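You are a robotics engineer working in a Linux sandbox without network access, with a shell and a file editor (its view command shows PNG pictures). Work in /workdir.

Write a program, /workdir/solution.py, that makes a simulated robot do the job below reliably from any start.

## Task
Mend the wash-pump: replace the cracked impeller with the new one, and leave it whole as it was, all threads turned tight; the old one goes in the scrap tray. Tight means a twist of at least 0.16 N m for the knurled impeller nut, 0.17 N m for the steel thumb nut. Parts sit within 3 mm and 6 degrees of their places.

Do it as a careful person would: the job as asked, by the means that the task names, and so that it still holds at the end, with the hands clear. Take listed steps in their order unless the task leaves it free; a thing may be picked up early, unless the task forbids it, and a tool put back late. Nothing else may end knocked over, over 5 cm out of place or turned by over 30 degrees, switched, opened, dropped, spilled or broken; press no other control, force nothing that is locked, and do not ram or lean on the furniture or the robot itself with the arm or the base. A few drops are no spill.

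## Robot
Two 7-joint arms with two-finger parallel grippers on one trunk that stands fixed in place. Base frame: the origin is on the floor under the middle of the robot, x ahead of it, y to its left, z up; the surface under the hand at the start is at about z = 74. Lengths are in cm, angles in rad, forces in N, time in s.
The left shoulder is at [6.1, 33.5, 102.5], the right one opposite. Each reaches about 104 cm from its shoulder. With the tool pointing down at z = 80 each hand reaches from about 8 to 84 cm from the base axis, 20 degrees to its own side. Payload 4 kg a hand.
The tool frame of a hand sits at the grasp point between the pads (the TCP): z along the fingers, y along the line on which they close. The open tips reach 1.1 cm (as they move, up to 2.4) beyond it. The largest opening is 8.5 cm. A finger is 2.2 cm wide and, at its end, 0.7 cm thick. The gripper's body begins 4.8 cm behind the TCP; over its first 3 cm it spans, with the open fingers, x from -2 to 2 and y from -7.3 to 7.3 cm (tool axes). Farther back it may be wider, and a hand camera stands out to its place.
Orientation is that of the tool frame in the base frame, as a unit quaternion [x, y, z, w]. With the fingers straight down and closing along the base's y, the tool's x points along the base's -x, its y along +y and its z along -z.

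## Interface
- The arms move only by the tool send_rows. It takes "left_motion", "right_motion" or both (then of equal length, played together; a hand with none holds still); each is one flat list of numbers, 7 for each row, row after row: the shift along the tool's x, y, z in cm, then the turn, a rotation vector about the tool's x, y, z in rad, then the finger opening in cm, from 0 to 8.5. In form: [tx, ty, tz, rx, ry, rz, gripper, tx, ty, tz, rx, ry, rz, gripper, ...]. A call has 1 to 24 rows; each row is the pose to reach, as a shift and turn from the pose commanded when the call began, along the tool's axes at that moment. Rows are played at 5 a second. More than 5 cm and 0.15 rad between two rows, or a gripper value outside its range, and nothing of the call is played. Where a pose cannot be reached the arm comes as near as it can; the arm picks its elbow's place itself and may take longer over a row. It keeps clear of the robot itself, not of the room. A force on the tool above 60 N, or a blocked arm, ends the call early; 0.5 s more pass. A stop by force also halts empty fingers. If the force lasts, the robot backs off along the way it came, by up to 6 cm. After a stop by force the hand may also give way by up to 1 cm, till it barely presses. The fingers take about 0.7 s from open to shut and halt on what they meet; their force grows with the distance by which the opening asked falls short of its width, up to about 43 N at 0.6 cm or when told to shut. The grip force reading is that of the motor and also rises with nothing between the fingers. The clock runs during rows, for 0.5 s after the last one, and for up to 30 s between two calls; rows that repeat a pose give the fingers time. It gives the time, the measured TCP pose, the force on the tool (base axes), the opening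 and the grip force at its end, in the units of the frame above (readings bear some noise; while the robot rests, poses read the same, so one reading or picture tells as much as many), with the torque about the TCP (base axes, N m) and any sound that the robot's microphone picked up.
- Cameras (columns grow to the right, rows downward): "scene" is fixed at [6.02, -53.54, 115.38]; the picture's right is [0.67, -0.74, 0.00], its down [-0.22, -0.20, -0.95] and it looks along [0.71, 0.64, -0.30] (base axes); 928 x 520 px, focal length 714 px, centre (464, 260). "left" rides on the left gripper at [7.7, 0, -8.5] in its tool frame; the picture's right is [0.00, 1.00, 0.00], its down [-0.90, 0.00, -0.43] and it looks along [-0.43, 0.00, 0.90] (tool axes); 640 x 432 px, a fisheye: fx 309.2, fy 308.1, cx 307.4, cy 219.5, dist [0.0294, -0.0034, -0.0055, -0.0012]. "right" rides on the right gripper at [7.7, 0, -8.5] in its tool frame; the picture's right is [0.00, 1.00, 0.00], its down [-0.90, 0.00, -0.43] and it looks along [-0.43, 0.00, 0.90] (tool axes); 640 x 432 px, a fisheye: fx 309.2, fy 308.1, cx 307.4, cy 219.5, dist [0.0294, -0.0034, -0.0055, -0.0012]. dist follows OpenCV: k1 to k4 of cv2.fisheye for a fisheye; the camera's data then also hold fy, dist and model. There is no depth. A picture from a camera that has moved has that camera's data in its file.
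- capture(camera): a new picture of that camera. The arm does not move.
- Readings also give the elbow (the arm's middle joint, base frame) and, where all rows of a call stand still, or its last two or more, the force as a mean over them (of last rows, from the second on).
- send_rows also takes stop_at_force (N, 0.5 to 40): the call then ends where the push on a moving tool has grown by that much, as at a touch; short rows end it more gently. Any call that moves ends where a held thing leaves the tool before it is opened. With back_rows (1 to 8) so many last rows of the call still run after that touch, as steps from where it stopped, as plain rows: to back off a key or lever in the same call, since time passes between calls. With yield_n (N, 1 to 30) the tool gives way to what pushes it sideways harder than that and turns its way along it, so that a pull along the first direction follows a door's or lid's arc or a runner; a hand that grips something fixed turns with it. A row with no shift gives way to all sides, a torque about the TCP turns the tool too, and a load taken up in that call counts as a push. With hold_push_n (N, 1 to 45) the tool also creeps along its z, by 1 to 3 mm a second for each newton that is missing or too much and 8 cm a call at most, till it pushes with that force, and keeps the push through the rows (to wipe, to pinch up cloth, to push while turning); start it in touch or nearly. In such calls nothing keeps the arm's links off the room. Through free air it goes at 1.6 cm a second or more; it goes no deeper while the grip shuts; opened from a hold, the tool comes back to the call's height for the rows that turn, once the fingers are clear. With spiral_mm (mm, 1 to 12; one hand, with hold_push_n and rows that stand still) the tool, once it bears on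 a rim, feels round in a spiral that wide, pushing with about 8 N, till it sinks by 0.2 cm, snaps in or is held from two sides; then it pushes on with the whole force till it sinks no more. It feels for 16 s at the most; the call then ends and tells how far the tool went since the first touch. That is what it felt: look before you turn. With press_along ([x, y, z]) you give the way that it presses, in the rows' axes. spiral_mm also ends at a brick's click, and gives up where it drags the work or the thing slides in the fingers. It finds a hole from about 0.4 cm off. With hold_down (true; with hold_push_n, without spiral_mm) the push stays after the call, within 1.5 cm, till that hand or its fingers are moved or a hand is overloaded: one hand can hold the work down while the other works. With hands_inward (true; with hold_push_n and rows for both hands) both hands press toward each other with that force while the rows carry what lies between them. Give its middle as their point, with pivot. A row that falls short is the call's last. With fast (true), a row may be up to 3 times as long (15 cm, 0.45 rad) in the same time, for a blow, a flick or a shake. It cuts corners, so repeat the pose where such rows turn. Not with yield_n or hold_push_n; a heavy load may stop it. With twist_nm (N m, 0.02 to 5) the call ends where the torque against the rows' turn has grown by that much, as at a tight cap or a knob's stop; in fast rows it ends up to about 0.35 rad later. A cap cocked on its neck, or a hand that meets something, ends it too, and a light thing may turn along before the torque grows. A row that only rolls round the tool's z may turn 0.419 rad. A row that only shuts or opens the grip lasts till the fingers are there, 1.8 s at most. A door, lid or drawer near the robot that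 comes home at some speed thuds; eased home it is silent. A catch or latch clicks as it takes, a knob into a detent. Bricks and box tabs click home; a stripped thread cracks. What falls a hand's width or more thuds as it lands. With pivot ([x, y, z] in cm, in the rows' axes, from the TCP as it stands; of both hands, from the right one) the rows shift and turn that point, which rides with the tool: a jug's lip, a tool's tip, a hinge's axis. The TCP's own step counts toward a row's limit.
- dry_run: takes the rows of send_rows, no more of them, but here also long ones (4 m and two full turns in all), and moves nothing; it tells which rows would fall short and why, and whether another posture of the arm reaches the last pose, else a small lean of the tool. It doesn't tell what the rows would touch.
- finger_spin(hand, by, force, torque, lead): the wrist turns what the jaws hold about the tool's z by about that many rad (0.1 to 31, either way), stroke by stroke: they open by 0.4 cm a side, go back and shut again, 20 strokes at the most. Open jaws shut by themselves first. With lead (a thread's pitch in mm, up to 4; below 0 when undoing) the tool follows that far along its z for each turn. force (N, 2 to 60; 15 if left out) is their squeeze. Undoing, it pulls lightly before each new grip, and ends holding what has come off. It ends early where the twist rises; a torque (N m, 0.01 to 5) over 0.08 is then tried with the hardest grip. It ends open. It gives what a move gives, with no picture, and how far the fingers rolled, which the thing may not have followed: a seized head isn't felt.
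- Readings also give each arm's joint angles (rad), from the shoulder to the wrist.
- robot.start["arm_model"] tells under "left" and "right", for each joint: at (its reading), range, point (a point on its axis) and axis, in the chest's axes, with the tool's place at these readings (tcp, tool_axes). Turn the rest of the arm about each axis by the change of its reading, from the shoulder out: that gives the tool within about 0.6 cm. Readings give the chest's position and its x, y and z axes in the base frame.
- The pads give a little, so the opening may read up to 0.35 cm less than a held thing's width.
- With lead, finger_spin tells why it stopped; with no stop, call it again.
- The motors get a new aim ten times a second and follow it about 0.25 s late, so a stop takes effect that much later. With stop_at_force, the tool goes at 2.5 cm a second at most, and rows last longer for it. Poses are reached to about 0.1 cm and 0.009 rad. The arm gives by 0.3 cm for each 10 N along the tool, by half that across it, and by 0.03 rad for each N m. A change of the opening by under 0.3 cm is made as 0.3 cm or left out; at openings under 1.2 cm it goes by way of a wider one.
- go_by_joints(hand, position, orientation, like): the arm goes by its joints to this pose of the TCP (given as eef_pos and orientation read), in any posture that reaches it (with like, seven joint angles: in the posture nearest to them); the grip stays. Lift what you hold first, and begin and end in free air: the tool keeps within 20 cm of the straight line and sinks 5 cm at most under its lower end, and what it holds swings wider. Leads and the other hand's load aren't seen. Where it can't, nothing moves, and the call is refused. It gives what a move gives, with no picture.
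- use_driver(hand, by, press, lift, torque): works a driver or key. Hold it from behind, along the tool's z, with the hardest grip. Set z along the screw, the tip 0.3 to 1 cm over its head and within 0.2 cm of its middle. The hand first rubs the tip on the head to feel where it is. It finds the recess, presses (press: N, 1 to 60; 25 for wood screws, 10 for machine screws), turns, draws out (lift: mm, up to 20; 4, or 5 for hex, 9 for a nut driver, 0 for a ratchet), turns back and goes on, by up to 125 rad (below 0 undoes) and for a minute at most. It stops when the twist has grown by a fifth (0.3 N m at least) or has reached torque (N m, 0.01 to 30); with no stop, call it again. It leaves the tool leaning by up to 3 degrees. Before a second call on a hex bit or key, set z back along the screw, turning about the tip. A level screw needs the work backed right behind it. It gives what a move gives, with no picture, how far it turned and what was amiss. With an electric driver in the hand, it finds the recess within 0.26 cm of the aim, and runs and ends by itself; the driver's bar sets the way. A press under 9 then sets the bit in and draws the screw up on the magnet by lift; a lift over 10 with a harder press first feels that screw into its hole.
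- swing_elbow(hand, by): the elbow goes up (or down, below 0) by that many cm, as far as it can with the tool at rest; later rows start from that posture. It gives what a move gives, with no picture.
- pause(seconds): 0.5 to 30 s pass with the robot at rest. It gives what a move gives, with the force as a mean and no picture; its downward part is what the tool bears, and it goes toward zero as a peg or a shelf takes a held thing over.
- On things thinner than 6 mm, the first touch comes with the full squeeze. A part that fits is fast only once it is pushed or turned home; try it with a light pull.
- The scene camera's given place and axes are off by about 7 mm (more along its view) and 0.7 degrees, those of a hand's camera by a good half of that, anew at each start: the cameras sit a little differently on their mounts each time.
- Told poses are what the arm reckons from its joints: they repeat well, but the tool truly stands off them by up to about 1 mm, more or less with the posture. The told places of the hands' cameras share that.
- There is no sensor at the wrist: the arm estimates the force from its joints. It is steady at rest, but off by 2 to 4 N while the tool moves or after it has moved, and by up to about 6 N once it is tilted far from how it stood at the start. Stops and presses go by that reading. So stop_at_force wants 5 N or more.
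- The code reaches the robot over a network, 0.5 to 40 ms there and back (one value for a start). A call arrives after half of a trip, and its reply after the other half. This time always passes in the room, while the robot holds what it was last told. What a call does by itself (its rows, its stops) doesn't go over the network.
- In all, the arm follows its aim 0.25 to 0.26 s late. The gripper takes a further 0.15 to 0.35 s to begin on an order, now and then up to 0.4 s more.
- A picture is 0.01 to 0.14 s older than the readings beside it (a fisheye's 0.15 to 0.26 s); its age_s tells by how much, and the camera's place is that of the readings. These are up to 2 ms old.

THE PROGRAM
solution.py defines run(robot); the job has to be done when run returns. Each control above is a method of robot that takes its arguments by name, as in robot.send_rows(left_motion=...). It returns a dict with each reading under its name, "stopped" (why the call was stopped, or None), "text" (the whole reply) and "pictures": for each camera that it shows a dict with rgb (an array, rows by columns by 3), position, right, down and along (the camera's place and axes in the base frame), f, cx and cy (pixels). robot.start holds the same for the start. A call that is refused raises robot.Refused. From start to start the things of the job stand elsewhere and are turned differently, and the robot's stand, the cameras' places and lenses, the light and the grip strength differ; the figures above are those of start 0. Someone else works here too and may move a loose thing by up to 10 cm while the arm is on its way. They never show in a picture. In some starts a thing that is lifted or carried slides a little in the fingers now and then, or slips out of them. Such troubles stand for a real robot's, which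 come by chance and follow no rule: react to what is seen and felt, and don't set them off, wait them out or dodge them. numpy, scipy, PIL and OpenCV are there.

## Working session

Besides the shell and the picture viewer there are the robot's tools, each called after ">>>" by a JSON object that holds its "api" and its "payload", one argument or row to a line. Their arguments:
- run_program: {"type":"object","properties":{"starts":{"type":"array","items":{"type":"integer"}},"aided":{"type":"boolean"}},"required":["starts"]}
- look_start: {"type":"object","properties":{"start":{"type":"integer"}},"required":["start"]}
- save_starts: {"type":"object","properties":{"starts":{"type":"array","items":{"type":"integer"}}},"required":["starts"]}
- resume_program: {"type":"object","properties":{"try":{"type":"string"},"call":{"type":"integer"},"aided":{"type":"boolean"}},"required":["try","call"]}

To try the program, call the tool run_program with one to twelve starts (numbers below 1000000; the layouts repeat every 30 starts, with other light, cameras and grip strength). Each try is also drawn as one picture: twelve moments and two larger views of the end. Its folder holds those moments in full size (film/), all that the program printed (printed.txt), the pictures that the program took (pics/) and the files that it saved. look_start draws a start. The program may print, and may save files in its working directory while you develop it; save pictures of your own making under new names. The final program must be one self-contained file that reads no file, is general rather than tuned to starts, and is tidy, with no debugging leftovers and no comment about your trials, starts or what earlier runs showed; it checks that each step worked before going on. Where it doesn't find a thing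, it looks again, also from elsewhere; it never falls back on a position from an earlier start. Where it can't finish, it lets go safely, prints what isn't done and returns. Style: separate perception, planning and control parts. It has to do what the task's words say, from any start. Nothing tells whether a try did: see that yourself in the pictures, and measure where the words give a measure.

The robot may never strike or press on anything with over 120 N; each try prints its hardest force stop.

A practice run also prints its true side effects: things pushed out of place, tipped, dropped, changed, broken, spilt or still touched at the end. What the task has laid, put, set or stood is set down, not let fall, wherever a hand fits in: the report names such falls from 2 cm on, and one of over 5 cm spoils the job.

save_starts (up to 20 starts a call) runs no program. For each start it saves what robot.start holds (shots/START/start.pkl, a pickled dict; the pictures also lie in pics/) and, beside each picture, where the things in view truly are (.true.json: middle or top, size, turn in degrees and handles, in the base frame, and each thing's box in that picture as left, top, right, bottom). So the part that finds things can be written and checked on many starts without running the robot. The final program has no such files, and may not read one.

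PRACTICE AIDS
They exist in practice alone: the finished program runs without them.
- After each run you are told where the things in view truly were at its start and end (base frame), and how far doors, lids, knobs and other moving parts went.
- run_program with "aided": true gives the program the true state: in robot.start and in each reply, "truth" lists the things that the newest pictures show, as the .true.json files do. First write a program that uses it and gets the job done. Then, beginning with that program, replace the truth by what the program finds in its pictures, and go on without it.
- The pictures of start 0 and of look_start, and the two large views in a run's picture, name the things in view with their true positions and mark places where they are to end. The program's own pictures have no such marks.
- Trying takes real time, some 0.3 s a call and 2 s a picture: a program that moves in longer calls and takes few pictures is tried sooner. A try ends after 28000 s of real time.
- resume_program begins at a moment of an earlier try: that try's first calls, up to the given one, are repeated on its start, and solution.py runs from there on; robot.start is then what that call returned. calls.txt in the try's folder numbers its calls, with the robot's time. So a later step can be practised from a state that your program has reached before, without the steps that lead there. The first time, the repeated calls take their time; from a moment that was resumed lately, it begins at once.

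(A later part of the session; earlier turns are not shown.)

>>> {"api": "run_program", "payload": {
  "starts": [132,133,134,135,136,137,138,139,140,141,142,143]
}}

```text
start 132: the program ran to its end; ended at 1796 s after 1032 calls; force stops 0; side effects: none; picture: runs/041_start132/film.png
truly, at the start (base frame, cm): wash pump motor middle [70.6, -34.5, 80.0], turned -71.0 degrees; new impeller middle [61.6, -41.2, 74.9], turned -86.0 degrees; diffuser ring middle [70.6, -34.5, 82.6], turned -71.0 degrees; pump cover middle [70.8, -34.4, 86.2], turned -71.0 degrees; steel thumb nut middle [76.1, -32.6, 84.9], turned -71.0 degrees; steel thumb nut middle [66.2, -30.7, 84.9], turned -71.0 degrees; steel thumb nut middle [69.5, -40.2, 84.9], turned -71.0 degrees; scrap top [73.0, -4.5, 74.4], turned 12.0 degrees
truly, at the end (base frame, cm): wash pump motor middle [70.8, -34.4, 80.0], turned -70.0 degrees; new impeller middle [70.9, -34.4, 82.8], turned -87.0 degrees; diffuser ring middle [71.0, -34.3, 82.6], turned -69.0 degrees; pump cover middle [71.2, -34.4, 86.2], turned -70.0 degrees; steel thumb nut middle [76.3, -32.4, 84.9], turned -180.0 degrees; steel thumb nut middle [66.4, -30.7, 84.9], turned 155.0 degrees; steel thumb nut middle [69.9, -40.1, 84.8], turned 2.0 degrees; cracked impeller middle [71.4, -4.9, 75.3], turned -89.0 degrees; scrap top [73.0, -4.5, 74.4], turned 12.0 degrees
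truly, parts that move: white mailer left lid wing turns from 90 (shut) to 0 (open) degrees: 0 at the start, 0 to 0 on the way, 0 at the end; white mailer tuck flap turns from 90 (shut) to 0 (open) degrees: -0 at the start, -0 to -0 on the way, -0 at the end; white mailer lid turns from 90 (shut) to 0 (open) degrees: -0 at the start, -0 to -0 on the way, -0 at the end
The knurled impeller nut takes a twist of 0.39 N m.
Trying again (diffuser ring: it does not go on).
The thumb nut 1 takes a twist of 0.25 N m.
The thumb nut 2 takes a twist of 0.30 N m.
The thumb nut 3 takes a twist of 0.30 N m.
The pump is mended.

start 133: the program ran to its end; ended at 1712 s after 996 calls; force stops 0; side effects: none; picture: runs/041_start133/film.png
truly, at the start (base frame, cm): wash pump motor middle [71.0, -10.9, 80.0], turned -98.0 degrees; new impeller middle [69.6, -22.9, 74.9], turned -67.0 degrees; diffuser ring middle [71.0, -10.9, 82.6], turned -98.0 degrees; pump cover middle [71.2, -11.0, 86.2], turned -98.0 degrees; steel thumb nut middle [76.7, -11.8, 84.9], turned -98.0 degrees; steel thumb nut middle [68.8, -5.5, 84.9], turned -98.0 degrees; steel thumb nut middle [67.4, -15.5, 84.9], turned -98.0 degrees; scrap top [70.1, 17.3, 74.4], turned -123.0 degrees; scrap tray middle [70.1, 17.3, 75.4], turned -123.0 degrees
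truly, at the end (base frame, cm): wash pump motor middle [71.3, -10.5, 80.0], turned -97.0 degrees; new impeller middle [71.4, -10.4, 82.8], turned -66.0 degrees; diffuser ring middle [71.5, -10.4, 82.6], turned -97.0 degrees; pump cover middle [71.6, -10.5, 86.2], turned -98.0 degrees; steel thumb nut middle [77.1, -11.1, 84.9], turned 45.0 degrees; steel thumb nut middle [69.0, -5.1, 84.9], turned -175.0 degrees; steel thumb nut middle [67.9, -15.1, 84.8], turned 90.0 degrees; cracked impeller middle [68.2, 16.8, 75.3], turned -159.0 degrees; scrap top [70.1, 17.2, 74.4], turned -123.0 degrees
truly, parts that move: white mailer tuck flap turns from 90 (shut) to 0 (open) degrees: -0 at the start, -0 to -0 on the way, -0 at the end; white mailer left lid wing turns from 90 (shut) to 0 (open) degrees: 0 at the start, 0 to 0 on the way, 0 at the end; white mailer lid turns from 90 (shut) to 0 (open) degrees: -0 at the start, -0 to -0 on the way, -0 at the end; white mailer right lid wing turns from 90 (shut) to 0 (open) degrees: 0 at the start, 0 to 0 on the way, 0 at the end
The knurled impeller nut takes a twist of 0.38 N m.
The thumb nut 1 takes a twist of 0.32 N m.
The thumb nut 2 takes a twist of 0.20 N m.
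The thumb nut 3 takes a twist of 0.38 N m.
The pump is mended.

start 134: the program ran to its end; ended at 1802 s after 1001 calls; force stops 0; side effects: none; picture: runs/041_start134/film.png
truly, at the start (base frame, cm): wash pump motor middle [66.6, -6.2, 80.0], turned -86.0 degrees; new impeller middle [72.7, -20.2, 74.9], turned -80.0 degrees; diffuser ring middle [66.6, -6.2, 82.6], turned -86.0 degrees; pump cover middle [66.8, -6.2, 86.2], turned -86.0 degrees; steel thumb nut middle [72.3, -5.9, 84.9], turned -86.0 degrees; steel thumb nut middle [63.3, -1.4, 84.9], turned -86.0 degrees; steel thumb nut middle [64.0, -11.4, 84.9], turned -86.0 degrees; scrap top [68.7, 12.0, 74.4], turned -109.0 degrees; scrap tray middle [68.7, 12.0, 75.4], turned -109.0 degrees
truly, at the end (base frame, cm): wash pump motor middle [66.8, -6.0, 80.0], turned -87.0 degrees; diffuser ring middle [66.8, -6.0, 82.6], turned -87.0 degrees; pump cover middle [67.1, -6.1, 86.2], turned -87.0 degrees; steel thumb nut middle [72.6, -5.7, 84.9], turned 146.0 degrees; steel thumb nut middle [63.6, -1.2, 84.9], turned 28.0 degrees; steel thumb nut middle [64.2, -11.2, 84.8], turned -5.0 degrees; cracked impeller middle [67.1, 10.7, 75.3], turned 149.0 degrees; scrap top [68.7, 12.0, 74.4], turned -109.0 degrees
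truly, parts that move: white mailer tuck flap turns from 90 (shut) to 0 (open) degrees: -0 at the start, -0 to -0 on the way, -0 at the end; white mailer left lid wing turns from 90 (shut) to 0 (open) degrees: 0 at the start, 0 to 0 on the way, 0 at the end; white mailer lid turns from 90 (shut) to 0 (open) degrees: -0 at the start, -0 to -0 on the way, -0 at the end
The knurled impeller nut takes a twist of 0.44 N m.
The thumb nut 1 takes a twist of 0.26 N m.
The thumb nut 2 takes a twist of 0.23 N m.
The thumb nut 3 takes a twist of 0.29 N m.
The pump is mended.

start 135: the program ran to its end; ended at 1807 s after 1054 calls; force stops 0; side effects: none; picture: runs/041_start135/film.png
truly, at the start (base frame, cm): wash pump motor middle [67.6, -14.7, 80.0], turned -124.0 degrees; new impeller middle [60.1, -41.0, 74.9], turned -112.0 degrees; diffuser ring middle [67.6, -14.7, 82.6], turned -124.0 degrees; pump cover middle [67.8, -14.9, 86.2], turned -124.0 degrees; steel thumb nut middle [72.4, -18.0, 84.9], turned -124.0 degrees; steel thumb nut middle [68.0, -8.9, 84.9], turned -124.0 degrees; steel thumb nut middle [62.4, -17.3, 84.9], turned -124.0 degrees; scrap top [69.5, 4.3, 74.4], turned -83.0 degrees; scrap tray middle [69.5, 4.3, 75.4], turned -83.0 degrees
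truly, at the end (base frame, cm): wash pump motor middle [65.6, -14.4, 80.0], turned -124.0 degrees; new impeller middle [65.7, -14.4, 82.8], turned -113.0 degrees; diffuser ring middle [65.8, -14.4, 82.6], turned -125.0 degrees; pump cover middle [65.9, -14.5, 86.2], turned -126.0 degrees; steel thumb nut middle [70.4, -17.6, 84.9], turned 151.0 degrees; steel thumb nut middle [66.1, -8.6, 84.9], turned 120.0 degrees; steel thumb nut middle [60.4, -16.9, 84.8], turned 72.0 degrees; cracked impeller middle [68.4, 3.5, 75.3], turned 122.0 degrees; scrap top [69.5, 4.3, 74.4], turned -83.0 degrees
truly, parts that move: white mailer left lid wing turns from 90 (shut) to 0 (open) degrees: 0 at the start, 0 to 0 on the way, 0 at the end; white mailer tuck flap turns from 90 (shut) to 0 (open) degrees: -0 at the start, -0 to -0 on the way, -0 at the end; white mailer lid turns from 90 (shut) to 0 (open) degrees: -0 at the start, -0 to -0 on the way, -0 at the end; white mailer right lid wing turns from 90 (shut) to 0 (open) degrees: 0 at the start, 0 to 0 on the way, 0 at the end
The knurled impeller nut takes a twist of 0.38 N m.
Trying again (thumb nut 1: stopped in row 8 (right hand): the held thing left the tool; the commanded pose is now the measured one).
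The thumb nut 1 takes a twist of 0.31 N m.
The thumb nut 2 takes a twist of 0.33 N m.
The thumb nut 3 takes a twist of 0.18 N m.
The thumb nut 3 takes a twist of 0.26 N m.
The pump is mended.

start 136: the program ran to its end; ended at 1819 s after 1037 calls; force stops 0; side effects: none; picture: runs/041_start136/film.png
truly, at the start (base frame, cm): wash pump motor middle [74.4, -24.0, 80.0], turned -26.0 degrees; new impeller middle [82.2, -36.2, 74.9], turned -80.0 degrees; diffuser ring middle [74.4, -24.0, 82.6], turned -26.0 degrees; pump cover middle [74.5, -23.8, 86.2], turned -26.0 degrees; steel thumb nut middle [77.0, -18.8, 84.9], turned -26.0 degrees; steel thumb nut middle [68.6, -24.4, 84.9], turned -26.0 degrees; steel thumb nut middle [77.6, -28.9, 84.9], turned -26.0 degrees; scrap top [65.2, -3.4, 74.4], turned -72.0 degrees; scrap tray middle [65.2, -3.4, 75.4], turned -72.0 degrees
truly, at the end (base frame, cm): wash pump motor middle [74.7, -24.0, 80.0], turned -26.0 degrees; diffuser ring middle [74.7, -23.9, 82.6], turned -27.0 degrees; pump cover middle [74.9, -23.7, 86.2], turned -27.0 degrees; steel thumb nut middle [77.3, -18.7, 84.9], turned -106.0 degrees; steel thumb nut middle [69.0, -24.3, 84.9], turned -9.0 degrees; steel thumb nut middle [78.0, -28.8, 84.8], turned -174.0 degrees; cracked impeller middle [63.9, -4.0, 75.3], turned -66.0 degrees; scrap top [65.2, -3.4, 74.4], turned -72.0 degrees
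truly, parts that move: white mailer left lid wing turns from 90 (shut) to 0 (open) degrees: 0 at the start, 0 to 0 on the way, 0 at the end; white mailer tuck flap turns from 90 (shut) to 0 (open) degrees: -0 at the start, -0 to -0 on the way, -0 at the end
The knurled impeller nut takes a twist of 0.21 N m.
The thumb nut 1 takes a twist of 0.32 N m.
The thumb nut 2 takes a twist of 0.23 N m.
The thumb nut 3 takes a twist of 0.29 N m.
The pump is mended.

start 137: the program ran to its end; ended at 65 s after 41 calls; force stops 0; side effects: none; picture: runs/041_start137/film.png
truly, at the start (base frame, cm): wash pump motor middle [65.4, -9.0, 80.0], turned -106.0 degrees; new impeller middle [54.7, -36.7, 74.9], turned -101.0 degrees; diffuser ring middle [65.4, -9.0, 82.6], turned -106.0 degrees; pump cover middle [65.7, -9.0, 86.2], turned -106.0 degrees; steel thumb nut middle [71.0, -10.6, 84.9], turned -106.0 degrees; steel thumb nut middle [64.1, -3.3, 84.9], turned -106.0 degrees; steel thumb nut middle [61.2, -12.9, 84.9], turned -106.0 degrees; scrap top [64.3, 12.0, 74.4], turned -118.0 degrees; scrap tray middle [64.3, 12.0, 75.4], turned -118.0 degrees
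truly, at the end (base frame, cm): wash pump motor middle [65.4, -9.0, 80.0], turned -106.0 degrees; new impeller middle [54.7, -36.7, 74.9], turned -101.0 degrees; diffuser ring middle [65.4, -9.0, 82.6], turned -106.0 degrees; pump cover middle [65.7, -9.0, 86.2], turned -106.0 degrees; steel thumb nut middle [71.0, -10.6, 84.9], turned -106.0 degrees; steel thumb nut middle [64.1, -3.3, 84.9], turned -106.0 degrees; steel thumb nut middle [61.2, -12.9, 84.9], turned -106.0 degrees; scrap top [64.3, 12.0, 74.4], turned -118.0 degrees
Stopped: the new impeller is not to be seen.
Not done: make room for the work; take off the thumb nut 1; take off the thumb nut 2; take off the thumb nut 3; take off the cover; take off the diffuser ring; take off the knurled impeller nut; take off the thrust collar; put the cracked impeller in the scrap tray; fit the new impeller; fit the thrust collar; fit the knurled impeller nut; fit the diffuser ring; fit the cover; fit the thumb nut 1; fit the thumb nut 2; fit the thumb nut 3; put the pump back in its place; look over the finished pump.

start 138: the program ran to its end; ended at 1840 s after 1069 calls; force stops 0; side effects: none; picture: runs/041_start138/film.png
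truly, at the start (base frame, cm): wash pump motor middle [66.6, -28.1, 80.9], turned -62.0 degrees; diffuser ring middle [66.5, -27.8, 83.5], turned -62.0 degrees; pump cover middle [66.5, -27.2, 87.0], turned -62.0 degrees; steel thumb nut middle [71.5, -24.8, 85.7], turned -62.0 degrees; steel thumb nut middle [61.5, -24.4, 85.1], turned -62.0 degrees; steel thumb nut middle [66.1, -33.2, 86.4], turned -62.0 degrees; scrap top [67.2, -1.5, 74.4], turned 106.0 degrees; scrap tray middle [67.2, -1.5, 75.4], turned 106.0 degrees
truly, at the end (base frame, cm): wash pump motor middle [67.0, -28.1, 80.0], turned -61.0 degrees; diffuser ring middle [67.1, -27.9, 82.6], turned -61.0 degrees; pump cover middle [67.2, -28.0, 86.2], turned -62.0 degrees; steel thumb nut middle [72.1, -25.2, 84.9], turned 166.0 degrees; steel thumb nut middle [62.0, -25.1, 84.9], turned -168.0 degrees; steel thumb nut middle [66.9, -33.9, 84.8], turned 65.0 degrees; cracked impeller middle [66.0, -2.0, 75.3], turned 27.0 degrees; scrap top [67.2, -1.5, 74.4], turned 106.0 degrees
truly, parts that move: white mailer left lid wing turns from 90 (shut) to 0 (open) degrees: 0 at the start, 0 to 0 on the way, 0 at the end; white mailer tuck flap turns from 90 (shut) to 0 (open) degrees: -0 at the start, -0 to -0 on the way, -0 at the end; white mailer lid turns from 90 (shut) to 0 (open) degrees: -0 at the start, -0 to -0 on the way, -0 at the end; white mailer left back ear turns from 90 (shut) to 0 (open) degrees: 0 at the start, 0 to 0 on the way, 0 at the end
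The knurled impeller nut takes a twist of 0.45 N m.
Trying again (thumb nut 1: stopped in row 4 (right hand): the held thing left the tool; the commanded pose is now the measured one).
The thumb nut 1 takes a twist of 0.36 N m.
The thumb nut 2 takes a twist of 0.33 N m.
The thumb nut 3 takes a twist of 0.36 N m.
The pump is mended.

start 139: the program ran to its end; ended at 1771 s after 985 calls; force stops 0; side effects: none; picture: runs/041_start139/film.png
truly, at the start (base frame, cm): wash pump motor middle [75.3, -24.7, 80.7], turned -116.0 degrees; new impeller middle [71.5, -30.8, 74.9], turned -97.0 degrees; diffuser ring middle [75.4, -24.5, 83.3], turned -116.0 degrees; pump cover middle [75.8, -24.2, 86.9], turned -116.0 degrees; steel thumb nut middle [80.7, -26.8, 85.6], turned -116.0 degrees; steel thumb nut middle [75.1, -18.5, 85.0], turned -116.0 degrees; steel thumb nut middle [70.7, -27.5, 86.1], turned -116.0 degrees; scrap top [71.9, 10.1, 74.4], turned -83.0 degrees; scrap tray middle [71.9, 10.1, 75.4], turned -83.0 degrees
truly, at the end (base frame, cm): wash pump motor middle [75.6, -24.8, 80.0], turned -115.0 degrees; diffuser ring middle [75.8, -24.8, 82.6], turned -115.0 degrees; pump cover middle [75.9, -25.0, 86.2], turned -116.0 degrees; steel thumb nut middle [80.9, -27.3, 84.9], turned -40.0 degrees; steel thumb nut middle [75.1, -19.1, 84.9], turned 65.0 degrees; steel thumb nut middle [70.9, -28.2, 84.8], turned 74.0 degrees; cracked impeller middle [70.4, 9.6, 75.3], turned -173.0 degrees; scrap top [71.9, 10.1, 74.4], turned -82.0 degrees
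truly, parts that move: white mailer tuck flap turns from 90 (shut) to 0 (open) degrees: -0 at the start, -0 to -0 on the way, -0 at the end; white mailer left lid wing turns from 90 (shut) to 0 (open) degrees: 0 at the start, 0 to 0 on the way, 0 at the end; white mailer lid turns from 90 (shut) to 0 (open) degrees: -0 at the start, -0 to -0 on the way, -0 at the end; white mailer right lid wing turns from 90 (shut) to 0 (open) degrees: 0 at the start, 0 to 0 on the way, 0 at the end
The knurled impeller nut takes a twist of 0.33 N m.
The thumb nut 1 takes a twist of 0.30 N m.
The thumb nut 2 takes a twist of 0.37 N m.
The thumb nut 3 takes a twist of 0.36 N m.
The pump is mended.

start 140: the program ran to its end; ended at 1853 s after 1042 calls; force stops 0; side effects: none; picture: runs/041_start140/film.png
truly, at the start (base frame, cm): wash pump motor middle [70.1, -42.3, 80.9], turned -58.0 degrees; new impeller middle [67.6, -46.5, 74.9], turned -76.0 degrees; diffuser ring middle [70.4, -42.1, 83.4], turned -58.0 degrees; pump cover middle [71.1, -41.7, 87.0], turned -58.0 degrees; steel thumb nut middle [75.6, -38.9, 84.8], turned -58.0 degrees; steel thumb nut middle [65.6, -39.1, 86.2], turned -58.0 degrees; steel thumb nut middle [70.9, -47.7, 86.2], turned -58.0 degrees; scrap top [68.5, -5.4, 74.4], turned 50.0 degrees; scrap tray middle [68.5, -5.4, 75.4], turned 50.0 degrees
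truly, at the end (base frame, cm): wash pump motor middle [70.2, -42.3, 80.0], turned -59.0 degrees; diffuser ring middle [70.1, -42.1, 82.6], turned -59.0 degrees; pump cover middle [70.4, -42.2, 86.2], turned -59.0 degrees; steel thumb nut middle [75.1, -39.3, 84.9], turned 149.0 degrees; steel thumb nut middle [65.1, -39.5, 84.9], turned -145.0 degrees; steel thumb nut middle [70.3, -48.1, 84.8], turned 126.0 degrees; cracked impeller middle [67.2, -5.8, 75.3], turned -31.0 degrees; scrap top [68.5, -5.4, 74.4], turned 50.0 degrees
truly, parts that move: white mailer left lid wing turns from 90 (shut) to 0 (open) degrees: 0 at the start, 0 to 0 on the way, 0 at the end; white mailer tuck flap turns from 90 (shut) to 0 (open) degrees: -0 at the start, -0 to -0 on the way, -0 at the end; white mailer lid turns from 90 (shut) to 0 (open) degrees: -0 at the start, -0 to -0 on the way, -0 at the end
The knurled impeller nut takes a twist of 0.38 N m.
The thumb nut 1 takes a twist of 0.27 N m.
The thumb nut 2 takes a twist of 0.20 N m.
The thumb nut 2 takes a twist of 0.36 N m.
The thumb nut 3 takes a twist of 0.42 N m.
The pump is mended.

start 141: the program ran to its end; ended at 1732 s after 1009 calls; force stops 0; side effects: none; picture: runs/041_start141/film.png
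truly, at the start (base frame, cm): wash pump motor middle [64.0, -3.5, 80.0], turned -48.0 degrees; new impeller middle [67.4, -26.7, 74.9], turned -97.0 degrees; diffuser ring middle [64.0, -3.5, 82.6], turned -48.0 degrees; pump cover middle [64.1, -3.3, 86.2], turned -48.0 degrees; steel thumb nut middle [68.2, 0.4, 84.9], turned -48.0 degrees; steel thumb nut middle [58.4, -1.7, 84.9], turned -48.0 degrees; steel thumb nut middle [65.2, -9.1, 84.9], turned -48.0 degrees; scrap top [62.4, 27.5, 74.4], turned -53.0 degrees; scrap tray middle [62.4, 27.5, 75.4], turned -53.0 degrees
truly, at the end (base frame, cm): wash pump motor middle [61.8, -4.6, 80.0], turned -41.0 degrees; new impeller middle [61.8, -4.5, 82.8], turned -99.0 degrees; diffuser ring middle [61.7, -4.4, 82.6], turned -42.0 degrees; pump cover middle [62.0, -4.3, 86.2], turned -42.0 degrees; steel thumb nut middle [65.6, -0.2, 84.9], turned 177.0 degrees; steel thumb nut middle [56.1, -3.4, 84.9], turned -156.0 degrees; steel thumb nut middle [63.6, -10.1, 84.8], turned 14.0 degrees; cracked impeller middle [60.9, 25.9, 75.3], turned -42.0 degrees; scrap top [62.4, 27.5, 74.4], turned -53.0 degrees; scrap tray middle [62.4, 27.5, 75.4], turned -53.0 degrees
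truly, parts that move: white mailer tuck flap turns from 90 (shut) to 0 (open) degrees: -0 at the start, -0 to -0 on the way, -0 at the end; white mailer left lid wing turns from 90 (shut) to 0 (open) degrees: 0 at the start, 0 to 0 on the way, 0 at the end; white mailer lid turns from 90 (shut) to 0 (open) degrees: -0 at the start, -0 to -0 on the way, -0 at the end
The knurled impeller nut takes a twist of 0.28 N m.
The thumb nut 1 takes a twist of 0.27 N m.
The thumb nut 2 takes a twist of 0.33 N m.
The thumb nut 3 takes a twist of 0.37 N m.
The pump is mended.

start 142: the program ran to its end; ended at 1787 s after 1020 calls; force stops 0; side effects: none; picture: runs/041_start142/film.png
truly, at the start (base frame, cm): wash pump motor middle [64.7, -24.3, 80.3], turned -124.0 degrees; new impeller middle [61.3, -32.8, 74.9], turned -93.0 degrees; diffuser ring middle [64.8, -24.2, 82.9], turned -124.0 degrees; pump cover middle [65.1, -24.2, 86.5], turned -124.0 degrees; steel thumb nut middle [69.7, -27.3, 85.2], turned -124.0 degrees; steel thumb nut middle [65.2, -18.3, 85.0], turned -124.0 degrees; steel thumb nut middle [59.7, -26.7, 85.5], turned -124.0 degrees; scrap top [69.2, 2.6, 74.4], turned -32.0 degrees; scrap tray middle [69.2, 2.6, 75.4], turned -32.0 degrees
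truly, at the end (base frame, cm): wash pump motor middle [65.0, -24.1, 80.0], turned -124.0 degrees; new impeller middle [65.0, -24.0, 82.8], turned -94.0 degrees; diffuser ring middle [65.2, -24.0, 82.6], turned -124.0 degrees; pump cover middle [65.2, -24.3, 86.2], turned -124.0 degrees; steel thumb nut middle [69.8, -27.3, 84.9], turned -81.0 degrees; steel thumb nut middle [65.4, -18.3, 84.9], turned 167.0 degrees; steel thumb nut middle [59.8, -26.6, 84.8], turned 42.0 degrees; cracked impeller middle [68.1, 2.0, 75.3], turned -78.0 degrees; scrap top [69.2, 2.6, 74.4], turned -32.0 degrees
truly, parts that move: white mailer left lid wing turns from 90 (shut) to 0 (open) degrees: 0 at the start, 0 to 0 on the way, 0 at the end; white mailer tuck flap turns from 90 (shut) to 0 (open) degrees: -0 at the start, -0 to -0 on the way, -0 at the end; white mailer lid turns from 90 (shut) to 0 (open) degrees: -0 at the start, -0 to -0 on the way, -0 at the end; white mailer left back ear turns from 90 (shut) to 0 (open) degrees: 0 at the start, 0 to 0 on the way, 0 at the end
The knurled impeller nut takes a twist of 0.40 N m.
The thumb nut 1 takes a twist of 0.35 N m.
The thumb nut 2 takes a twist of 0.26 N m.
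The thumb nut 3 takes a twist of 0.34 N m.
The pump is mended.

start 143: the program ran to its end; ended at 1775 s after 1038 calls; force stops 0; side effects: none; picture: runs/041_start143/film.png
truly, at the start (base frame, cm): wash pump motor middle [68.4, -4.4, 80.0], turned -75.0 degrees; new impeller middle [73.3, -29.7, 74.9], turned -93.0 degrees; diffuser ring middle [68.4, -4.4, 82.6], turned -75.0 degrees; pump cover middle [68.7, -4.4, 86.2], turned -75.0 degrees; steel thumb nut middle [74.0, -2.9, 84.9], turned -75.0 degrees; steel thumb nut middle [64.3, -0.3, 84.9], turned -75.0 degrees; steel thumb nut middle [66.9, -10.0, 84.9], turned -75.0 degrees; scrap top [77.0, 14.9, 74.4], turned -74.0 degrees
truly, at the end (base frame, cm): wash pump motor middle [68.7, -4.1, 80.0], turned -76.0 degrees; new impeller middle [68.7, -4.2, 82.8], turned -90.0 degrees; diffuser ring middle [68.8, -4.0, 82.6], turned -76.0 degrees; pump cover middle [69.0, -4.1, 86.2], turned -77.0 degrees; steel thumb nut middle [74.3, -2.7, 84.9], turned -162.0 degrees; steel thumb nut middle [64.7, 0.0, 84.9], turned -161.0 degrees; steel thumb nut middle [67.2, -9.7, 84.8], turned 124.0 degrees; cracked impeller middle [75.6, 14.0, 75.3], turned -168.0 degrees; scrap top [77.0, 14.8, 74.4], turned -74.0 degrees
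truly, parts that move: white mailer tuck flap turns from 90 (shut) to 0 (open) degrees: -0 at the start, -0 to -0 on the way, -0 at the end; white mailer left lid wing turns from 90 (shut) to 0 (open) degrees: 0 at the start, 0 to 0 on the way, 0 at the end; white mailer lid turns from 90 (shut) to 0 (open) degrees: -0 at the start, -0 to -0 on the way, -0 at the end; white mailer right lid wing turns from 90 (shut) to 0 (open) degrees: 0 at the start, 0 to 0 on the way, 0 at the end; white mailer left back ear turns from 90 (shut) to 0 (open) degrees: 0 at the start, 0 to 0 on the way, 0 at the end; white mailer back wall turns from 90 (shut) to 0 (open) degrees: -0 at the start, -0 to -0 on the way, -0 at the end
Trying again (new impeller: it is not in the fingers).
The knurled impeller nut takes a twist of 0.49 N m.
The thumb nut 1 takes a twist of 0.33 N m.
The thumb nut 2 takes a twist of 0.37 N m.
The thumb nut 3 takes a twist of 0.38 N m.
The pump is mended.
```

```bash
cd /workdir; cat src/p*.py | cmp - solution.py && echo same; ls runs/041_start137/pics | grep png | tr '\n' ' '; cat src/p7_scout.py | sed -n 1,175p
```

```text
same
000_left.png 000_right.png 000_scene.png 007_right.png 011_right.png 014_right.png 018_right.png 021_right.png 025_right.png 030_right.png 034_right.png 038_right.png 041_right.png 045_right.png 048_right.png 

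# ----------------------------------------------------------------------------
# Looking: taking the camera to where it shows what is needed
# ----------------------------------------------------------------------------

# Places high over the table (x, y), each with the wrist's roll from its middle.
STATIONS = [(56, -32, 2.7), (56, -2, 2.4), (58, 8, 0.7), (62, -18, 1.1), (62, -8, -0.6), (64, -38, -0.2)]


class Scout:
    """Keeps the bench's knowledge up to date with the hand camera."""

    def __init__(self, hand):
        self.hand = hand
        self.arm = hand.arm
        self.bench = hand.bench
        self.views = []             # the latest ones from round the pump

    def look_from(self, point, roll):
        point = drawn_in(point, lambda place: Stance(0.0).reaches(place) and self.bench.room_to_turn(place))
        self.hand.travel(point, Stance(middle_yaw(point) + roll), None if self.hand.part else WIDE_OPEN)
        return self.arm.look()

    def overviews(self):
        for x, y, roll in STATIONS:
            yield self.look_from(np.array([x, y, TABLE + 32]), roll)

    def look_round(self, centre):
        """Four views of a place, from all sides."""
        point = drawn_in(at_height(centre, TABLE + 23), lambda place: flat_distance(place, SHOULDER) < 65)
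        rolls = np.array([2.3, 0.8, -0.7, -2.2]) * (1 if self.arm.stance.yaw > middle_yaw(point) else -1)
        return [self.look_from(point - UP * 0.7 * index, roll) for index, roll in enumerate(rolls)]

    def seek_pump(self):
        """Finds the pump roughly, from high up. Returns the views that it took."""
        bench, views, pose = self.bench, [], None
        for view in self.overviews():
            views.append(view)
            pose = pose or find_pump(view, bench.pump_shape(), self.arm.position + [10, 0, 0], 24, bench.cover.fitted)
            if pose is not None and len(views) > 1:
                bench.pump = resting(pose)
                return views
        raise Failure("the pump is not to be seen")

    def study_pump(self):
        """Finds the pump exactly, and with it how the camera sits on the hand."""
        bench = self.bench
        for _ in range(4):
            centre = bench.pump.origin
            self.views = self.look_round(centre)
            if not self.fit_pump():
                self.seek_pump()
            elif flat_distance(bench.pump.origin, centre) < 3.0:
                return
        raise Failure("the pump cannot be made out")

    def fit_pump(self):
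        bench, mount = self.bench, self.arm.mount
        shape, known = bench.pump_shape(), mount.error
        sightings = (find_pump(view, shape, bench.pump.origin, 14, bench.cover.fitted) for view in self.views)
        for guess in filter(None, chain([bench.pump], sightings)):
            pose, score = calibrate_on(self.views, shape, guess)
            if score > PUMP_KEPT:
                bench.pump = pose
                return True
            mount.error = known
        return False

    def survey(self):
        """Finds the pump, the tray and the free table top."""
        bench = self.bench
        views = self.seek_pump()
        self.study_pump()
        views += self.views
        self.seek_tray(views)
        bench.table = TableMap(views, bench.pump.origin, [(bench.pump.origin, 13.0), (bench.tray.origin, 10.0)])
        self.views = views

    def seek_tray(self, views):
        for view in chain(views, self.overviews()):
            pose = find_tray(view)
            if pose is not None:
                self.bench.tray = pose
                return
        raise Failure("the scrap tray is not to be seen")

    def track_tray(self):
        """Updates the tray's pose from where the hand is. Tells whether it stood about where it was thought to."""
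        bench, view = self.bench, self.arm.look()
        pose, score = fit_shape([view], tray_shape(), bench.tray, TURNING, reaches=(12, 8, 5, 3, 2))
        if score < TRAY_KEPT:
            self.seek_tray([view])
            return False
        moved = flat_distance(pose.origin, bench.tray.origin)
        bench.tray = pose
        return moved < 1.0

    def sees_in_tray(self, part):
        fits = spot_part(self.arm.look(), part.kind, part.pose, 4.0, lambda _, place: self.bench.in_tray(place))
        return any(score > SEAT_SURE for _, score in fits)

    def track_pump(self, view):
        """Updates the pump's pose from a close view. Tells whether it stood about where it was thought to."""
        bench, hand = self.bench, self.hand
        shape = bench.pump_shape()
        if hand.part is not None:
            held = hand.load.within(bench.pump)
            shape.add(hand.part.kind.shape, held.origin, held.yaw, edges=False)
        pose, score = fit_shape([view], shape, bench.pump, TURNING)
        if score < PUMP_KEPT:
            self.study_pump()
            return False
        moved = flat_distance(pose.origin, bench.pump.origin)
        bench.pump = pose
        return moved < 0.5

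    def hover_at_seat(self, part, choose_stance):
        """Brings the open hand over a part on the pump. Returns the stance that it has there."""
        for _ in range(4):
            seat = self.bench.seat_of(part)
            stance = choose_stance(seat)
            self.hand.travel(grasp_point(seat, part.kind, stance) + UP * HOVER, stance, part.kind.gap)
            if self.track_pump(self.arm.look()):
                return stance
        raise Mishap("the pump is not where it was")

    def sees_standing(self, part):
        """Updates a loose part's pose from where the hand is. Tells whether it stands as it was thought to."""
        score, pose, lie = fit_either_way_up(self.arm.look(), part)
        if score < PART_KEPT:
            self.search(part, part.pose)
            return False
        unchanged = lie is part.kind and flat_distance(pose.origin, part.pose.origin) < 0.6
        part.pose, part.kind = pose, lie
        return unchanged

    def hover_over(self, part, berth):
        """Brings the open hand over a loose part. Returns the stance that it has there."""
        for _ in range(4):
            stance = self.bench.taking_stance(part, self.arm.stance.yaw, berth)
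            self.hand.travel(grasp_point(part.pose, part.kind, stance) + UP * HOVER, stance, part.kind.gap)
            if self.sees_standing(part):
                return stance
            if part.fitted:
                break
        raise Mishap("it is not where it was")

    def slide_seen(self, view):
        """How far the view shows the held part off its place in the fingers; NaN if it does not show it plainly."""
        kind, expected = self.hand.part.kind, self.hand.load
        pose, score = fit_part([view], kind, expected)
        if score < PART_SURE:
            return math.nan
        return max(flat_distance(pose.origin, expected.origin), kind.radius * abs(wrap(pose.yaw - expected.yaw)))

    def seat_score(self, part, views):
        seat = self.bench.seat_of(part)
        pose, score = fit_shape(views, part.kind.shape, seat, ON_SEAT, reaches=(3, 2, 2))
        return score if np.linalg.norm(pose.origin - seat.origin) < 0.3 else 0.0

    def confirm_on_pump(self, part):
        view = self.arm.look()
        if not (self.track_pump(view) and self.seat_score(part, [view]) > SEAT_SURE):
            self.search(part, self.bench.seat_of(part))
            if not part.seated:
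                raise Mishap("it is not on its seat")

    def seat_sightings(self, part):
        """Whether the latest views show the part on the pump. For a nut they also tell how far it is undone."""
        for part.turns in (part.turns, THREAD_TURNS, THREAD_TURNS / 2, 0.0):
            score = self.seat_score(part, self.views)
            if score > SEAT_SURE:
                return [Sighting(score + PART_SURE - SEAT_SURE, self.bench.seat_of(part), None)]
        return []
```

```bash
cd /workdir; python3 - <<'EOF'
from PIL import Image,ImageDraw
import glob,os
ps=sorted(glob.glob('runs/041_start137/pics/*_right.png'))
W=Image.new('RGB',(4*480,((len(ps)+3)//4)*324))
for i,p in enumerate(ps):
    a=Image.open(p).resize((480,324)); ImageDraw.Draw(a).text((3,3),os.path.basename(p),fill=(255,255,0)); W.paste(a,((i%4)*480,(i//4)*324))
W.save('my/a137.png'); print(W.size)
EOF
```

```text
(1920, 1296)
```

View /workdir/my/a137.png

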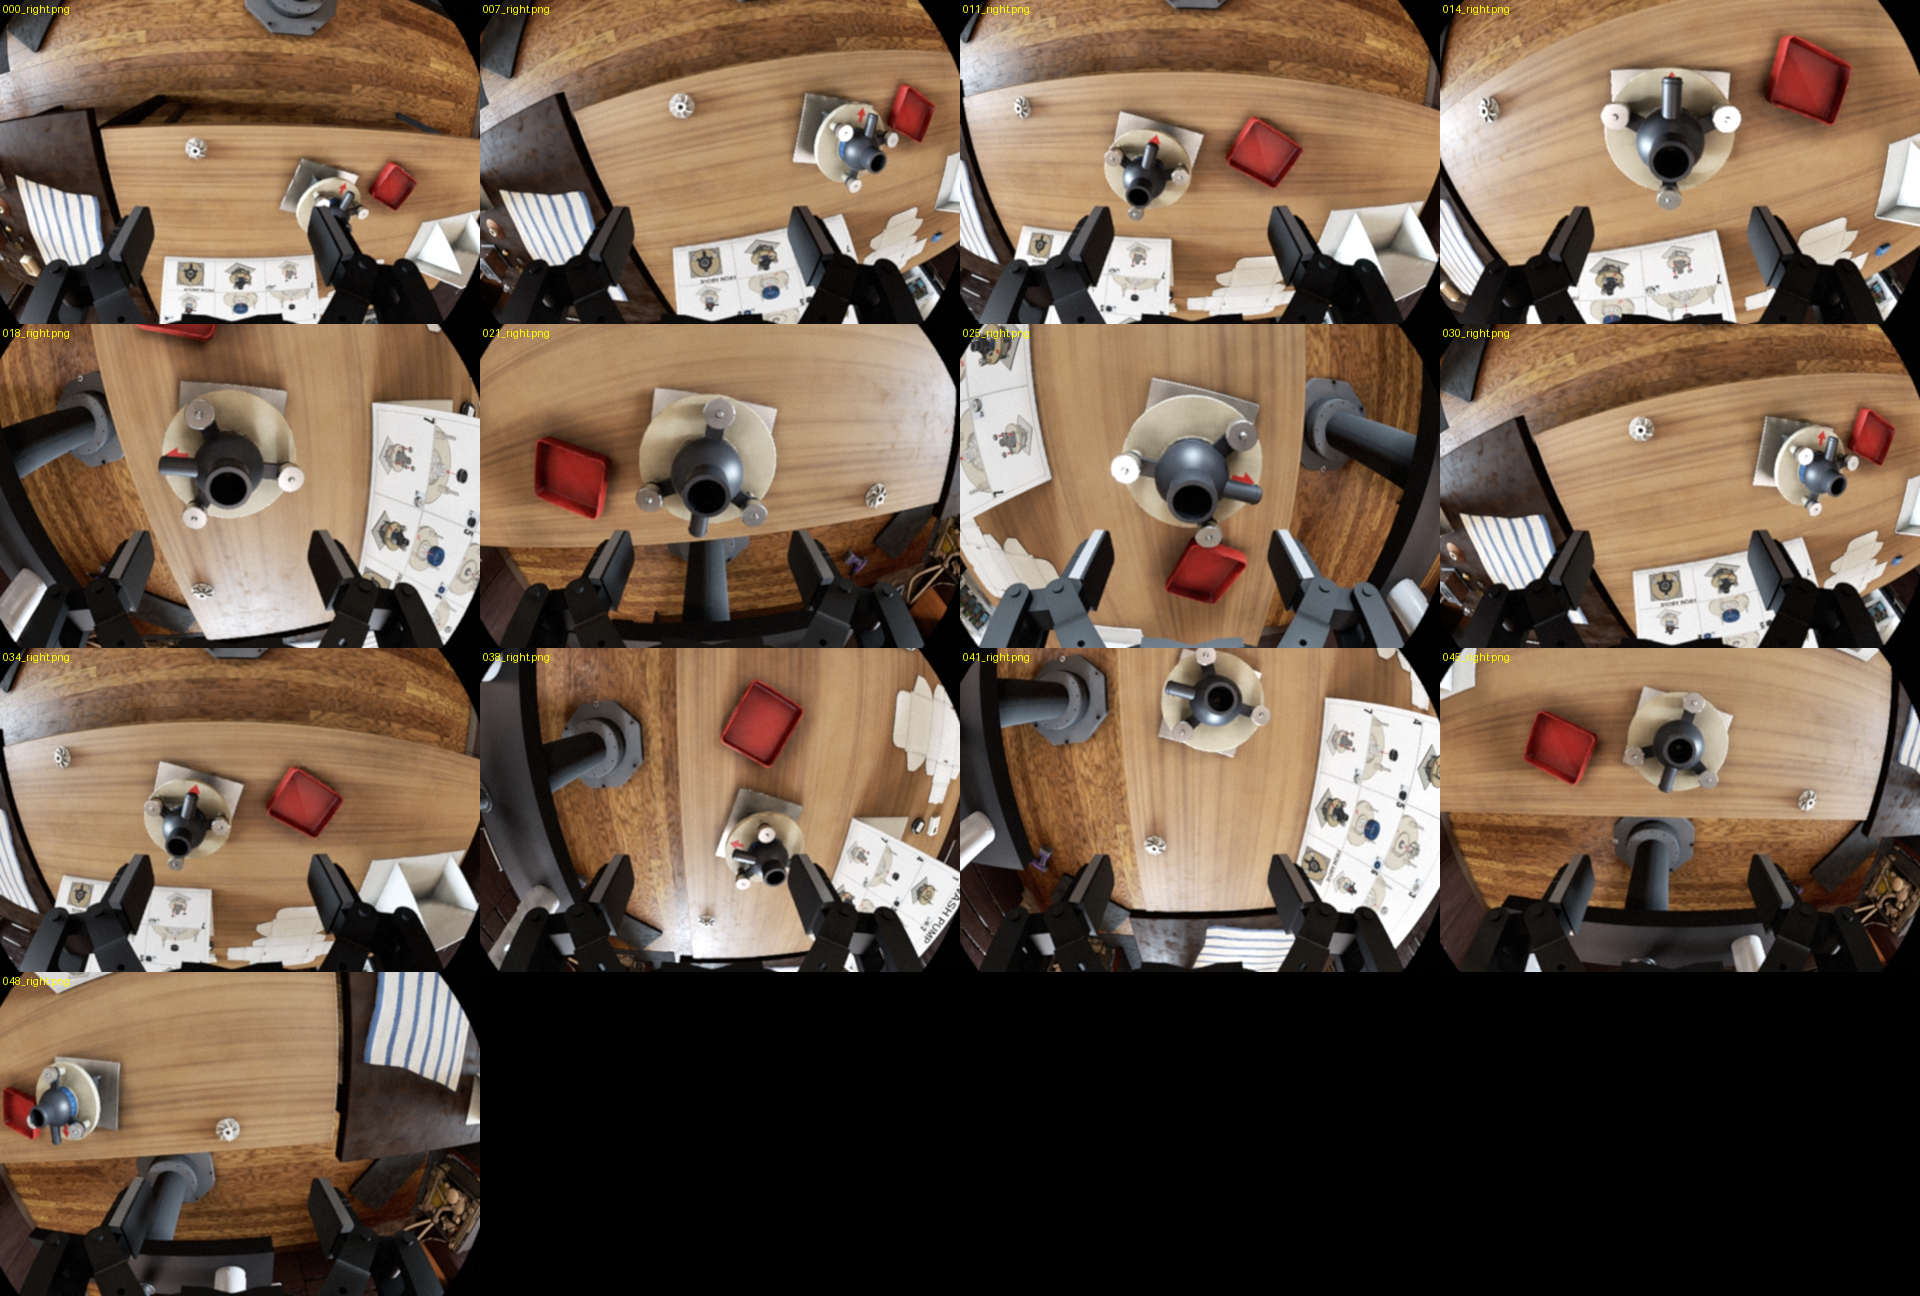

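```bash
cd /workdir; sed -n 175,290p src/p7_scout.py; cat src/p4_find.py
```

```text
        return []

    def loose_sightings(self, part, lies, views, last, radius, floors=(0.0,)):
        """Where the views show the part in one of these lies, on a floor at one of these heights."""
        possible = partial(self.bench.could_stand, part)
        lasts = [Pose.upright(at_height(last.origin, TABLE + floor), last.yaw) for floor in floors]
        return [Sighting(score, pose, lie) for lie, last in product(lies, lasts)
                for pose, score in find_part(views, lie, last, radius, possible)]

    def sightings(self, part, last):
        """Look by look, what may be the part: on its seat, close by, on the pump, or anywhere on the table."""
        near_pump = flat_distance(last.origin, self.bench.pump.origin) < PUMP_RADIUS
        if near_pump:
            self.study_pump()
            yield self.seat_sightings(part)
        yield self.loose_sightings(part, part.lies, self.look_round(last.origin), last, 18.0)
        if not near_pump:
            self.study_pump()
        floors = (0.0, PLATE_TOP, FLANGE_TOP)
        yield self.loose_sightings(part, part.lies, self.views, self.bench.pump, PUMP_RADIUS, floors)
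        yield self.loose_sightings(part, part.lies, list(self.overviews()), last, 45.0)

    def search(self, part, last):
        """Finds a part that is not at its last pose. It looks on till it sees it plainly, else takes the best guess."""
        def trust(sighting):
            misses = sum(flat_distance(sighting.pose.origin, place) < 1.0 for place in part.missed)
            return sighting.score - 0.15 * misses

        part.pose, part.fitted, part.kind = None, False, part.lies[0]
        found = []
        for batch in self.sightings(part, last):
            found += batch
            if any(trust(sighting) > PART_PLAIN for sighting in found):
                break
        if not found:
            raise Failure(f"the {part.name} is not to be found")
        best = max(found, key=trust)
        part.fitted, part.astray = best.lie is None, best.lie is not None
        if part.astray:
            part.pose, part.kind = best.pose, best.lie

    def check_round(self, centre):
        """Makes sure of the loose parts near a place, and searches for those that are not where they were."""
        bench, views = self.bench, self.look_round(centre)
        for part in bench.loose(but=bench.old_impeller):
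            if flat_distance(part.pose.origin, centre) < part.kind.radius + 13.0:
                seeing = witnesses(views, part.pose.origin, partial(bench.could_stand, part))
                if seeing and fit_part(seeing, part.kind, part.pose)[1] < PART_KEPT:
                    self.search(part, part.pose)

    def find_new_impeller(self):
        """It may stay unseen as long as the pump is not level, for then it can lie under it."""
        spare, pump = self.bench.new_impeller, self.bench.pump
        found = self.loose_sightings(spare, [spare.kind], self.views, pump, 34.0)
        if pump.level:
            found = found or self.loose_sightings(spare, spare.lies, list(self.overviews()), pump, 45.0)
            if not found:
                raise Failure("the new impeller is not to be seen")
        _, spare.pose, spare.kind = max(found, key=lambda sighting: sighting.score, default=(0.0, None, spare.kind))


# ----------------------------------------------------------------------------
# Perception: finding the pump, the parts, the tray and the free table top
# ----------------------------------------------------------------------------

PUMP_SURE = 0.6
PUMP_KEPT = 0.5
PART_PLAIN = 0.7
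PART_SURE = 0.55
PART_KEPT = 0.4
SEAT_SURE = 0.44
TRAY_SURE = 0.4
TRAY_KEPT = 0.28
UPRIGHT = [np.zeros(3)]
LEANING = UPRIGHT + [0.12 * heading(angle) for angle in np.radians(range(0, 360, 60))]


class Sighting(NamedTuple):
    score: float
    pose: Pose
    lie: Kind                       # None for a part on its seat


def best_fit(view, shape, guesses, freedom):
    fits = [fit_shape([view], shape, guess, freedom) for guess in guesses]
    return max(fits, key=lambda fit: fit[1], default=(None, 0.0))


def find_pump(view, shape, centre, radius, covered):
    """The pump's pose if the view shows it within radius of centre, else None."""
    if covered:
        marks, pivot, tilts, freedom = Shape().add(PIPE_MOUTH, UP * 9.6), UP * PIPE_TOP, LEANING, FREE
    else:
        marks, pivot, tilts, freedom = Shape().circle(7.2, FLANGE_TOP, depth=1.0), UP, UPRIGHT, TURNING
    for place in likely_places(view, marks, at_height(centre, TABLE), radius, 2):
        pose, score = best_fit(view, shape, likely_turns(view, shape, place, pivot, tilts, 3), freedom)
        if score > PUMP_SURE:
            return pose
    return None


def refind(view, shape, pose, freedom):
    """The best fit of a shape that stands within a few centimetres of pose, turned about the same."""
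    places = likely_places(view, shape, pose.origin, 3.0, 4, pose.axes, 200)
    return best_fit(view, shape, [Pose(place, pose.axes) for place in places], freedom)


def calibrate_on(views, shape, pose):
    """Fits the pump and the camera's mount to views from all sides. Returns the pose and its worst score."""
    fits = [(view, *refind(view, shape, pose, FREE)) for view in views]
    sightings = [(view, alone) for view, alone, score in fits if score > PUMP_KEPT]
    if len(sightings) < 2:
        return pose, 0.0
    middles = [alone.to_world(UP * FLANGE_TOP)[:2] for _, alone in sightings]
    rise = np.mean([resting(alone).origin[2] - alone.origin[2] for _, alone in sightings])
    rows = [np.hstack([np.eye(2), -view.told.axes[:2]]) for view, _ in sightings]
    rows += [[0, 0, *views[0].told.axes[2]], 0.05 * np.eye(5)[2:]]
    solution = np.linalg.lstsq(np.vstack(rows), np.concatenate([*middles, [rise, 0, 0, 0]]), rcond=None)[0]
    views[0].mount.error = views[0].mount.error + [*solution[2:], 0, 0, 0]
    pose = sightings[0][1].nudged([*solution[:2] - middles[0], 0, 0, 0, 0])
    for reaches in ((8, 6, 4, 3), (3, 2, 2)):
        pose = fit_shape(views, shape, resting(pose), TIPPING, reaches, calibrate=True)[0]
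    pose = fit_shape(views, shape, resting(pose), TURNING, (2, 2), calibrate=True)[0]
    return pose, min(agreement([view], shape, pose) for view in views)


def resting(pump):
    """The pump's pose with the lowest corner of its base plate on the table."""
    if pump.level:
        return Pose.upright(at_height(pump.origin, TABLE), pump.yaw)
    lowest = min(pump.to_world([*corner, 0.0])[2] for corner in PLATE_CORNERS)
    return Pose(pump.origin + UP * (TABLE - lowest), pump.axes)


def part_freedom(kind):
    return TURNING if kind.marks or kind.on_edge else ON_TABLE


def fit_part(views, kind, pose, freedom=None):
    """Fits a part from a rough pose, again and again till it stays put."""
    for _ in range(5):
        before = pose
        pose, score = fit_shape(views, kind.shape, pose, part_freedom(kind) if freedom is None else freedom)
        if flat_distance(pose.origin, before.origin) < 0.15 and abs(wrap(pose.yaw - before.yaw)) < 0.015:
            break
    return pose, score / kind.contrast


def fit_fallen(views, kind, pose):
    """Fits a part that stands level on its floor, unless it fits clearly better askew or raised."""
    level = fit_part(views, kind, Pose.upright(pose.origin, pose.yaw))
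    askew, score = fit_part(views, kind, pose, FREE)
    plausible = not kind.on_edge and askew.tilt < 0.6 and -0.1 < askew.origin[2] - pose.origin[2] < 1.5
    return (askew, score - 0.05) if plausible and score > level[1] + 0.1 else level


def fit_either_way_up(view, part):
    """Fits a loose part in its present lie, or the other way up if that is clearly better."""
    pose, score = fit_part([view], part.kind, part.pose)
    for lie in part.lies:
        if not (lie is part.kind or lie.on_edge or part.kind.on_edge):
            flipped, flipped_score = fit_part([view], lie, part.pose)
            if flipped_score > max(score + 0.05, PART_SURE):
                return Sighting(flipped_score, flipped, lie)
    return Sighting(score, pose, part.kind)


def spot_part(view, kind, last, radius, possible):
    """The likely poses of a part within radius of its last pose and at that height, each with its score."""
    fits = []
    for axes in (rotation(UP * (last.yaw + yaw)) for yaw in kind.yaws):
        places = likely_places(view, kind.marks or kind.shape, last.origin, radius, 20, axes)
        for place in [place for place in places if possible(view, place)][:4]:
            if kind.marks:
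                guesses = likely_turns(view, kind.shape, place, UP * kind.height, LEANING, 2)
                fits.append(best_fit(view, kind.shape, guesses, TIPPING))
            else:
                fits.append(fit_shape([view], kind.shape, Pose(place, axes), part_freedom(kind)))
    return fits


def witnesses(views, place, possible):
    return [view for view in views if possible(view, place) and view.shows(view.project(place[None, None]))[0, 0]]


def find_part(views, kind, last, radius, possible):
    """The poses of a part that at least two views agree on, each with its score.

    A view counts for a place only if possible(view, place) holds.
    """
    fits = []
    for view in views:
        for pose, score in spot_part(view, kind, last, radius, possible):
            seeing = witnesses(views, pose.origin, possible) if score > PART_SURE * kind.contrast else []
            if len(seeing) > 1:
                fits.append(fit_fallen(seeing, kind, Pose(at_height(pose.origin, last.origin[2]), pose.axes)))
    return [fit for fit in fits if fit[1] > PART_SURE]


CELL = 0.4
GRID = np.stack(np.meshgrid(np.arange(38, 104, CELL), np.arange(-78, 50, CELL), [TABLE], indexing="ij"), -1)[:, :, 0]


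def disc(radius):
    return cv2.getStructuringElement(cv2.MORPH_ELLIPSE, (2 * round(radius / CELL) + 1,) * 2)


def cells_near(point, radius):
    return np.linalg.norm(GRID[..., :2] - point[:2], axis=2) < radius


def cell_of(points):
    cells = np.clip(np.round((points[..., :2] - GRID[0, 0, :2]) / CELL).astype(int), 0, np.array(GRID.shape[:2]) - 1)
    return cells[..., 0], cells[..., 1]


def distance_to_box(pose, corner):
    """Per cell, the distance to the level rectangle that has this corner in the pose's frame."""
    return np.linalg.norm(np.maximum(abs(pose.to_own(GRID)[..., :2]) - corner, 0), axis=2)


def tints(view, height):
    """Per cell of the grid: is it shown, its brightness, and its red over green and green over blue."""
    pixels = view.project(GRID + UP * height)
    light = np.log(view.sample(view.rgb, pixels) + 0.03)
    return view.shows(pixels), light[..., 1], light[..., :2] - light[..., 1:]


def find_tray(view):
    """The red tray's pose if the view shows it, else None."""
    shown, light, tint = tints(view, TRAY_HEIGHT / 2)
    red = shown & (tint[..., 0] - np.maximum(tint[..., 1], 0) > 0.2) & (light + tint[..., 0] > -1.5)
    red = cv2.morphologyEx(red.astype(np.uint8), cv2.MORPH_CLOSE, disc(0.8))
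    count, labels, stats, _ = cv2.connectedComponentsWithStats(cv2.morphologyEx(red, cv2.MORPH_OPEN, disc(1.2)))
    guesses = []
    for label in range(1, count):
        if 50 < stats[label, cv2.CC_STAT_AREA] * CELL ** 2 < 220:
            middle, _, angle = cv2.minAreaRect(GRID[labels == label][:, :2].astype(np.float32))
            guesses += [Pose.upright(at_height(middle, TABLE), math.radians(angle + turn)) for turn in (0, 90)]
    pose, score = best_fit(view, tray_shape(), guesses, TURNING)
    return pose if score > TRAY_SURE else None


def bare_wood(view, around):
    """The cells where the view shows the bare top of the table that the point around lies on."""
    shown, light, tint = tints(view, 0.0)
    sample = shown & cells_near(around, 28) & (GRID[..., 0] > around[0] - 8) & (tint.sum(2) > 0.2)
    if sample.sum() < 500:
        return np.zeros(shown.shape, bool)
    wood = np.median(tint[sample], axis=0)
    depth = tint @ wood / (wood @ wood)
    hue = tint @ [wood[1], -wood[0]] / np.linalg.norm(wood)
    step = cv2.morphologyEx(depth.astype(np.float32), cv2.MORPH_GRADIENT, np.ones((3, 3), np.uint8))
    bare = shown & (abs(depth - 1) < 0.5) & (abs(hue) < 0.12) & (step < 0.2)
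    bare &= light > np.median(light[sample]) - 0.9
    count, labels = cv2.connectedComponents(cv2.morphologyEx(bare.astype(np.uint8), cv2.MORPH_OPEN, disc(1.6)))
    return np.isin(labels, [label for label in range(1, count) if (sample & (labels == label)).sum() > 300])


class TableMap:
    """Per cell, how far the table's edge and the nearest foreign thing are."""

    def __init__(self, views, around, known):
        """known lists (place, radius) of the job's own things, which are no clutter."""
        votes = np.sum([bare_wood(view, around) for view in views], axis=0)
        chances = np.sum([view.shows(view.project(GRID)) for view in views], axis=0)
        cells = np.argwhere((votes >= 2) & (votes > 0.5 * chances))[:, ::-1]
        top = np.zeros(votes.shape, np.uint8)
        cv2.fillConvexPoly(top, cv2.convexHull(np.vstack([cells, cells + [0, len(top)]]).astype(np.int32)), 1)
        explained = np.any([votes > 0] + [cells_near(place, radius) for place, radius in known], axis=0)
        clutter = cv2.morphologyEx(top * ~explained, cv2.MORPH_OPEN, disc(3.2))
        self.to_edge = cv2.distanceTransform(top, cv2.DIST_L2, 5) * CELL
        self.to_clutter = np.minimum(cv2.distanceTransform(1 - clutter, cv2.DIST_L2, 5) * CELL, 99)
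        self.clutter = GRID[::5, ::5][clutter[::5, ::5] > 0]
```

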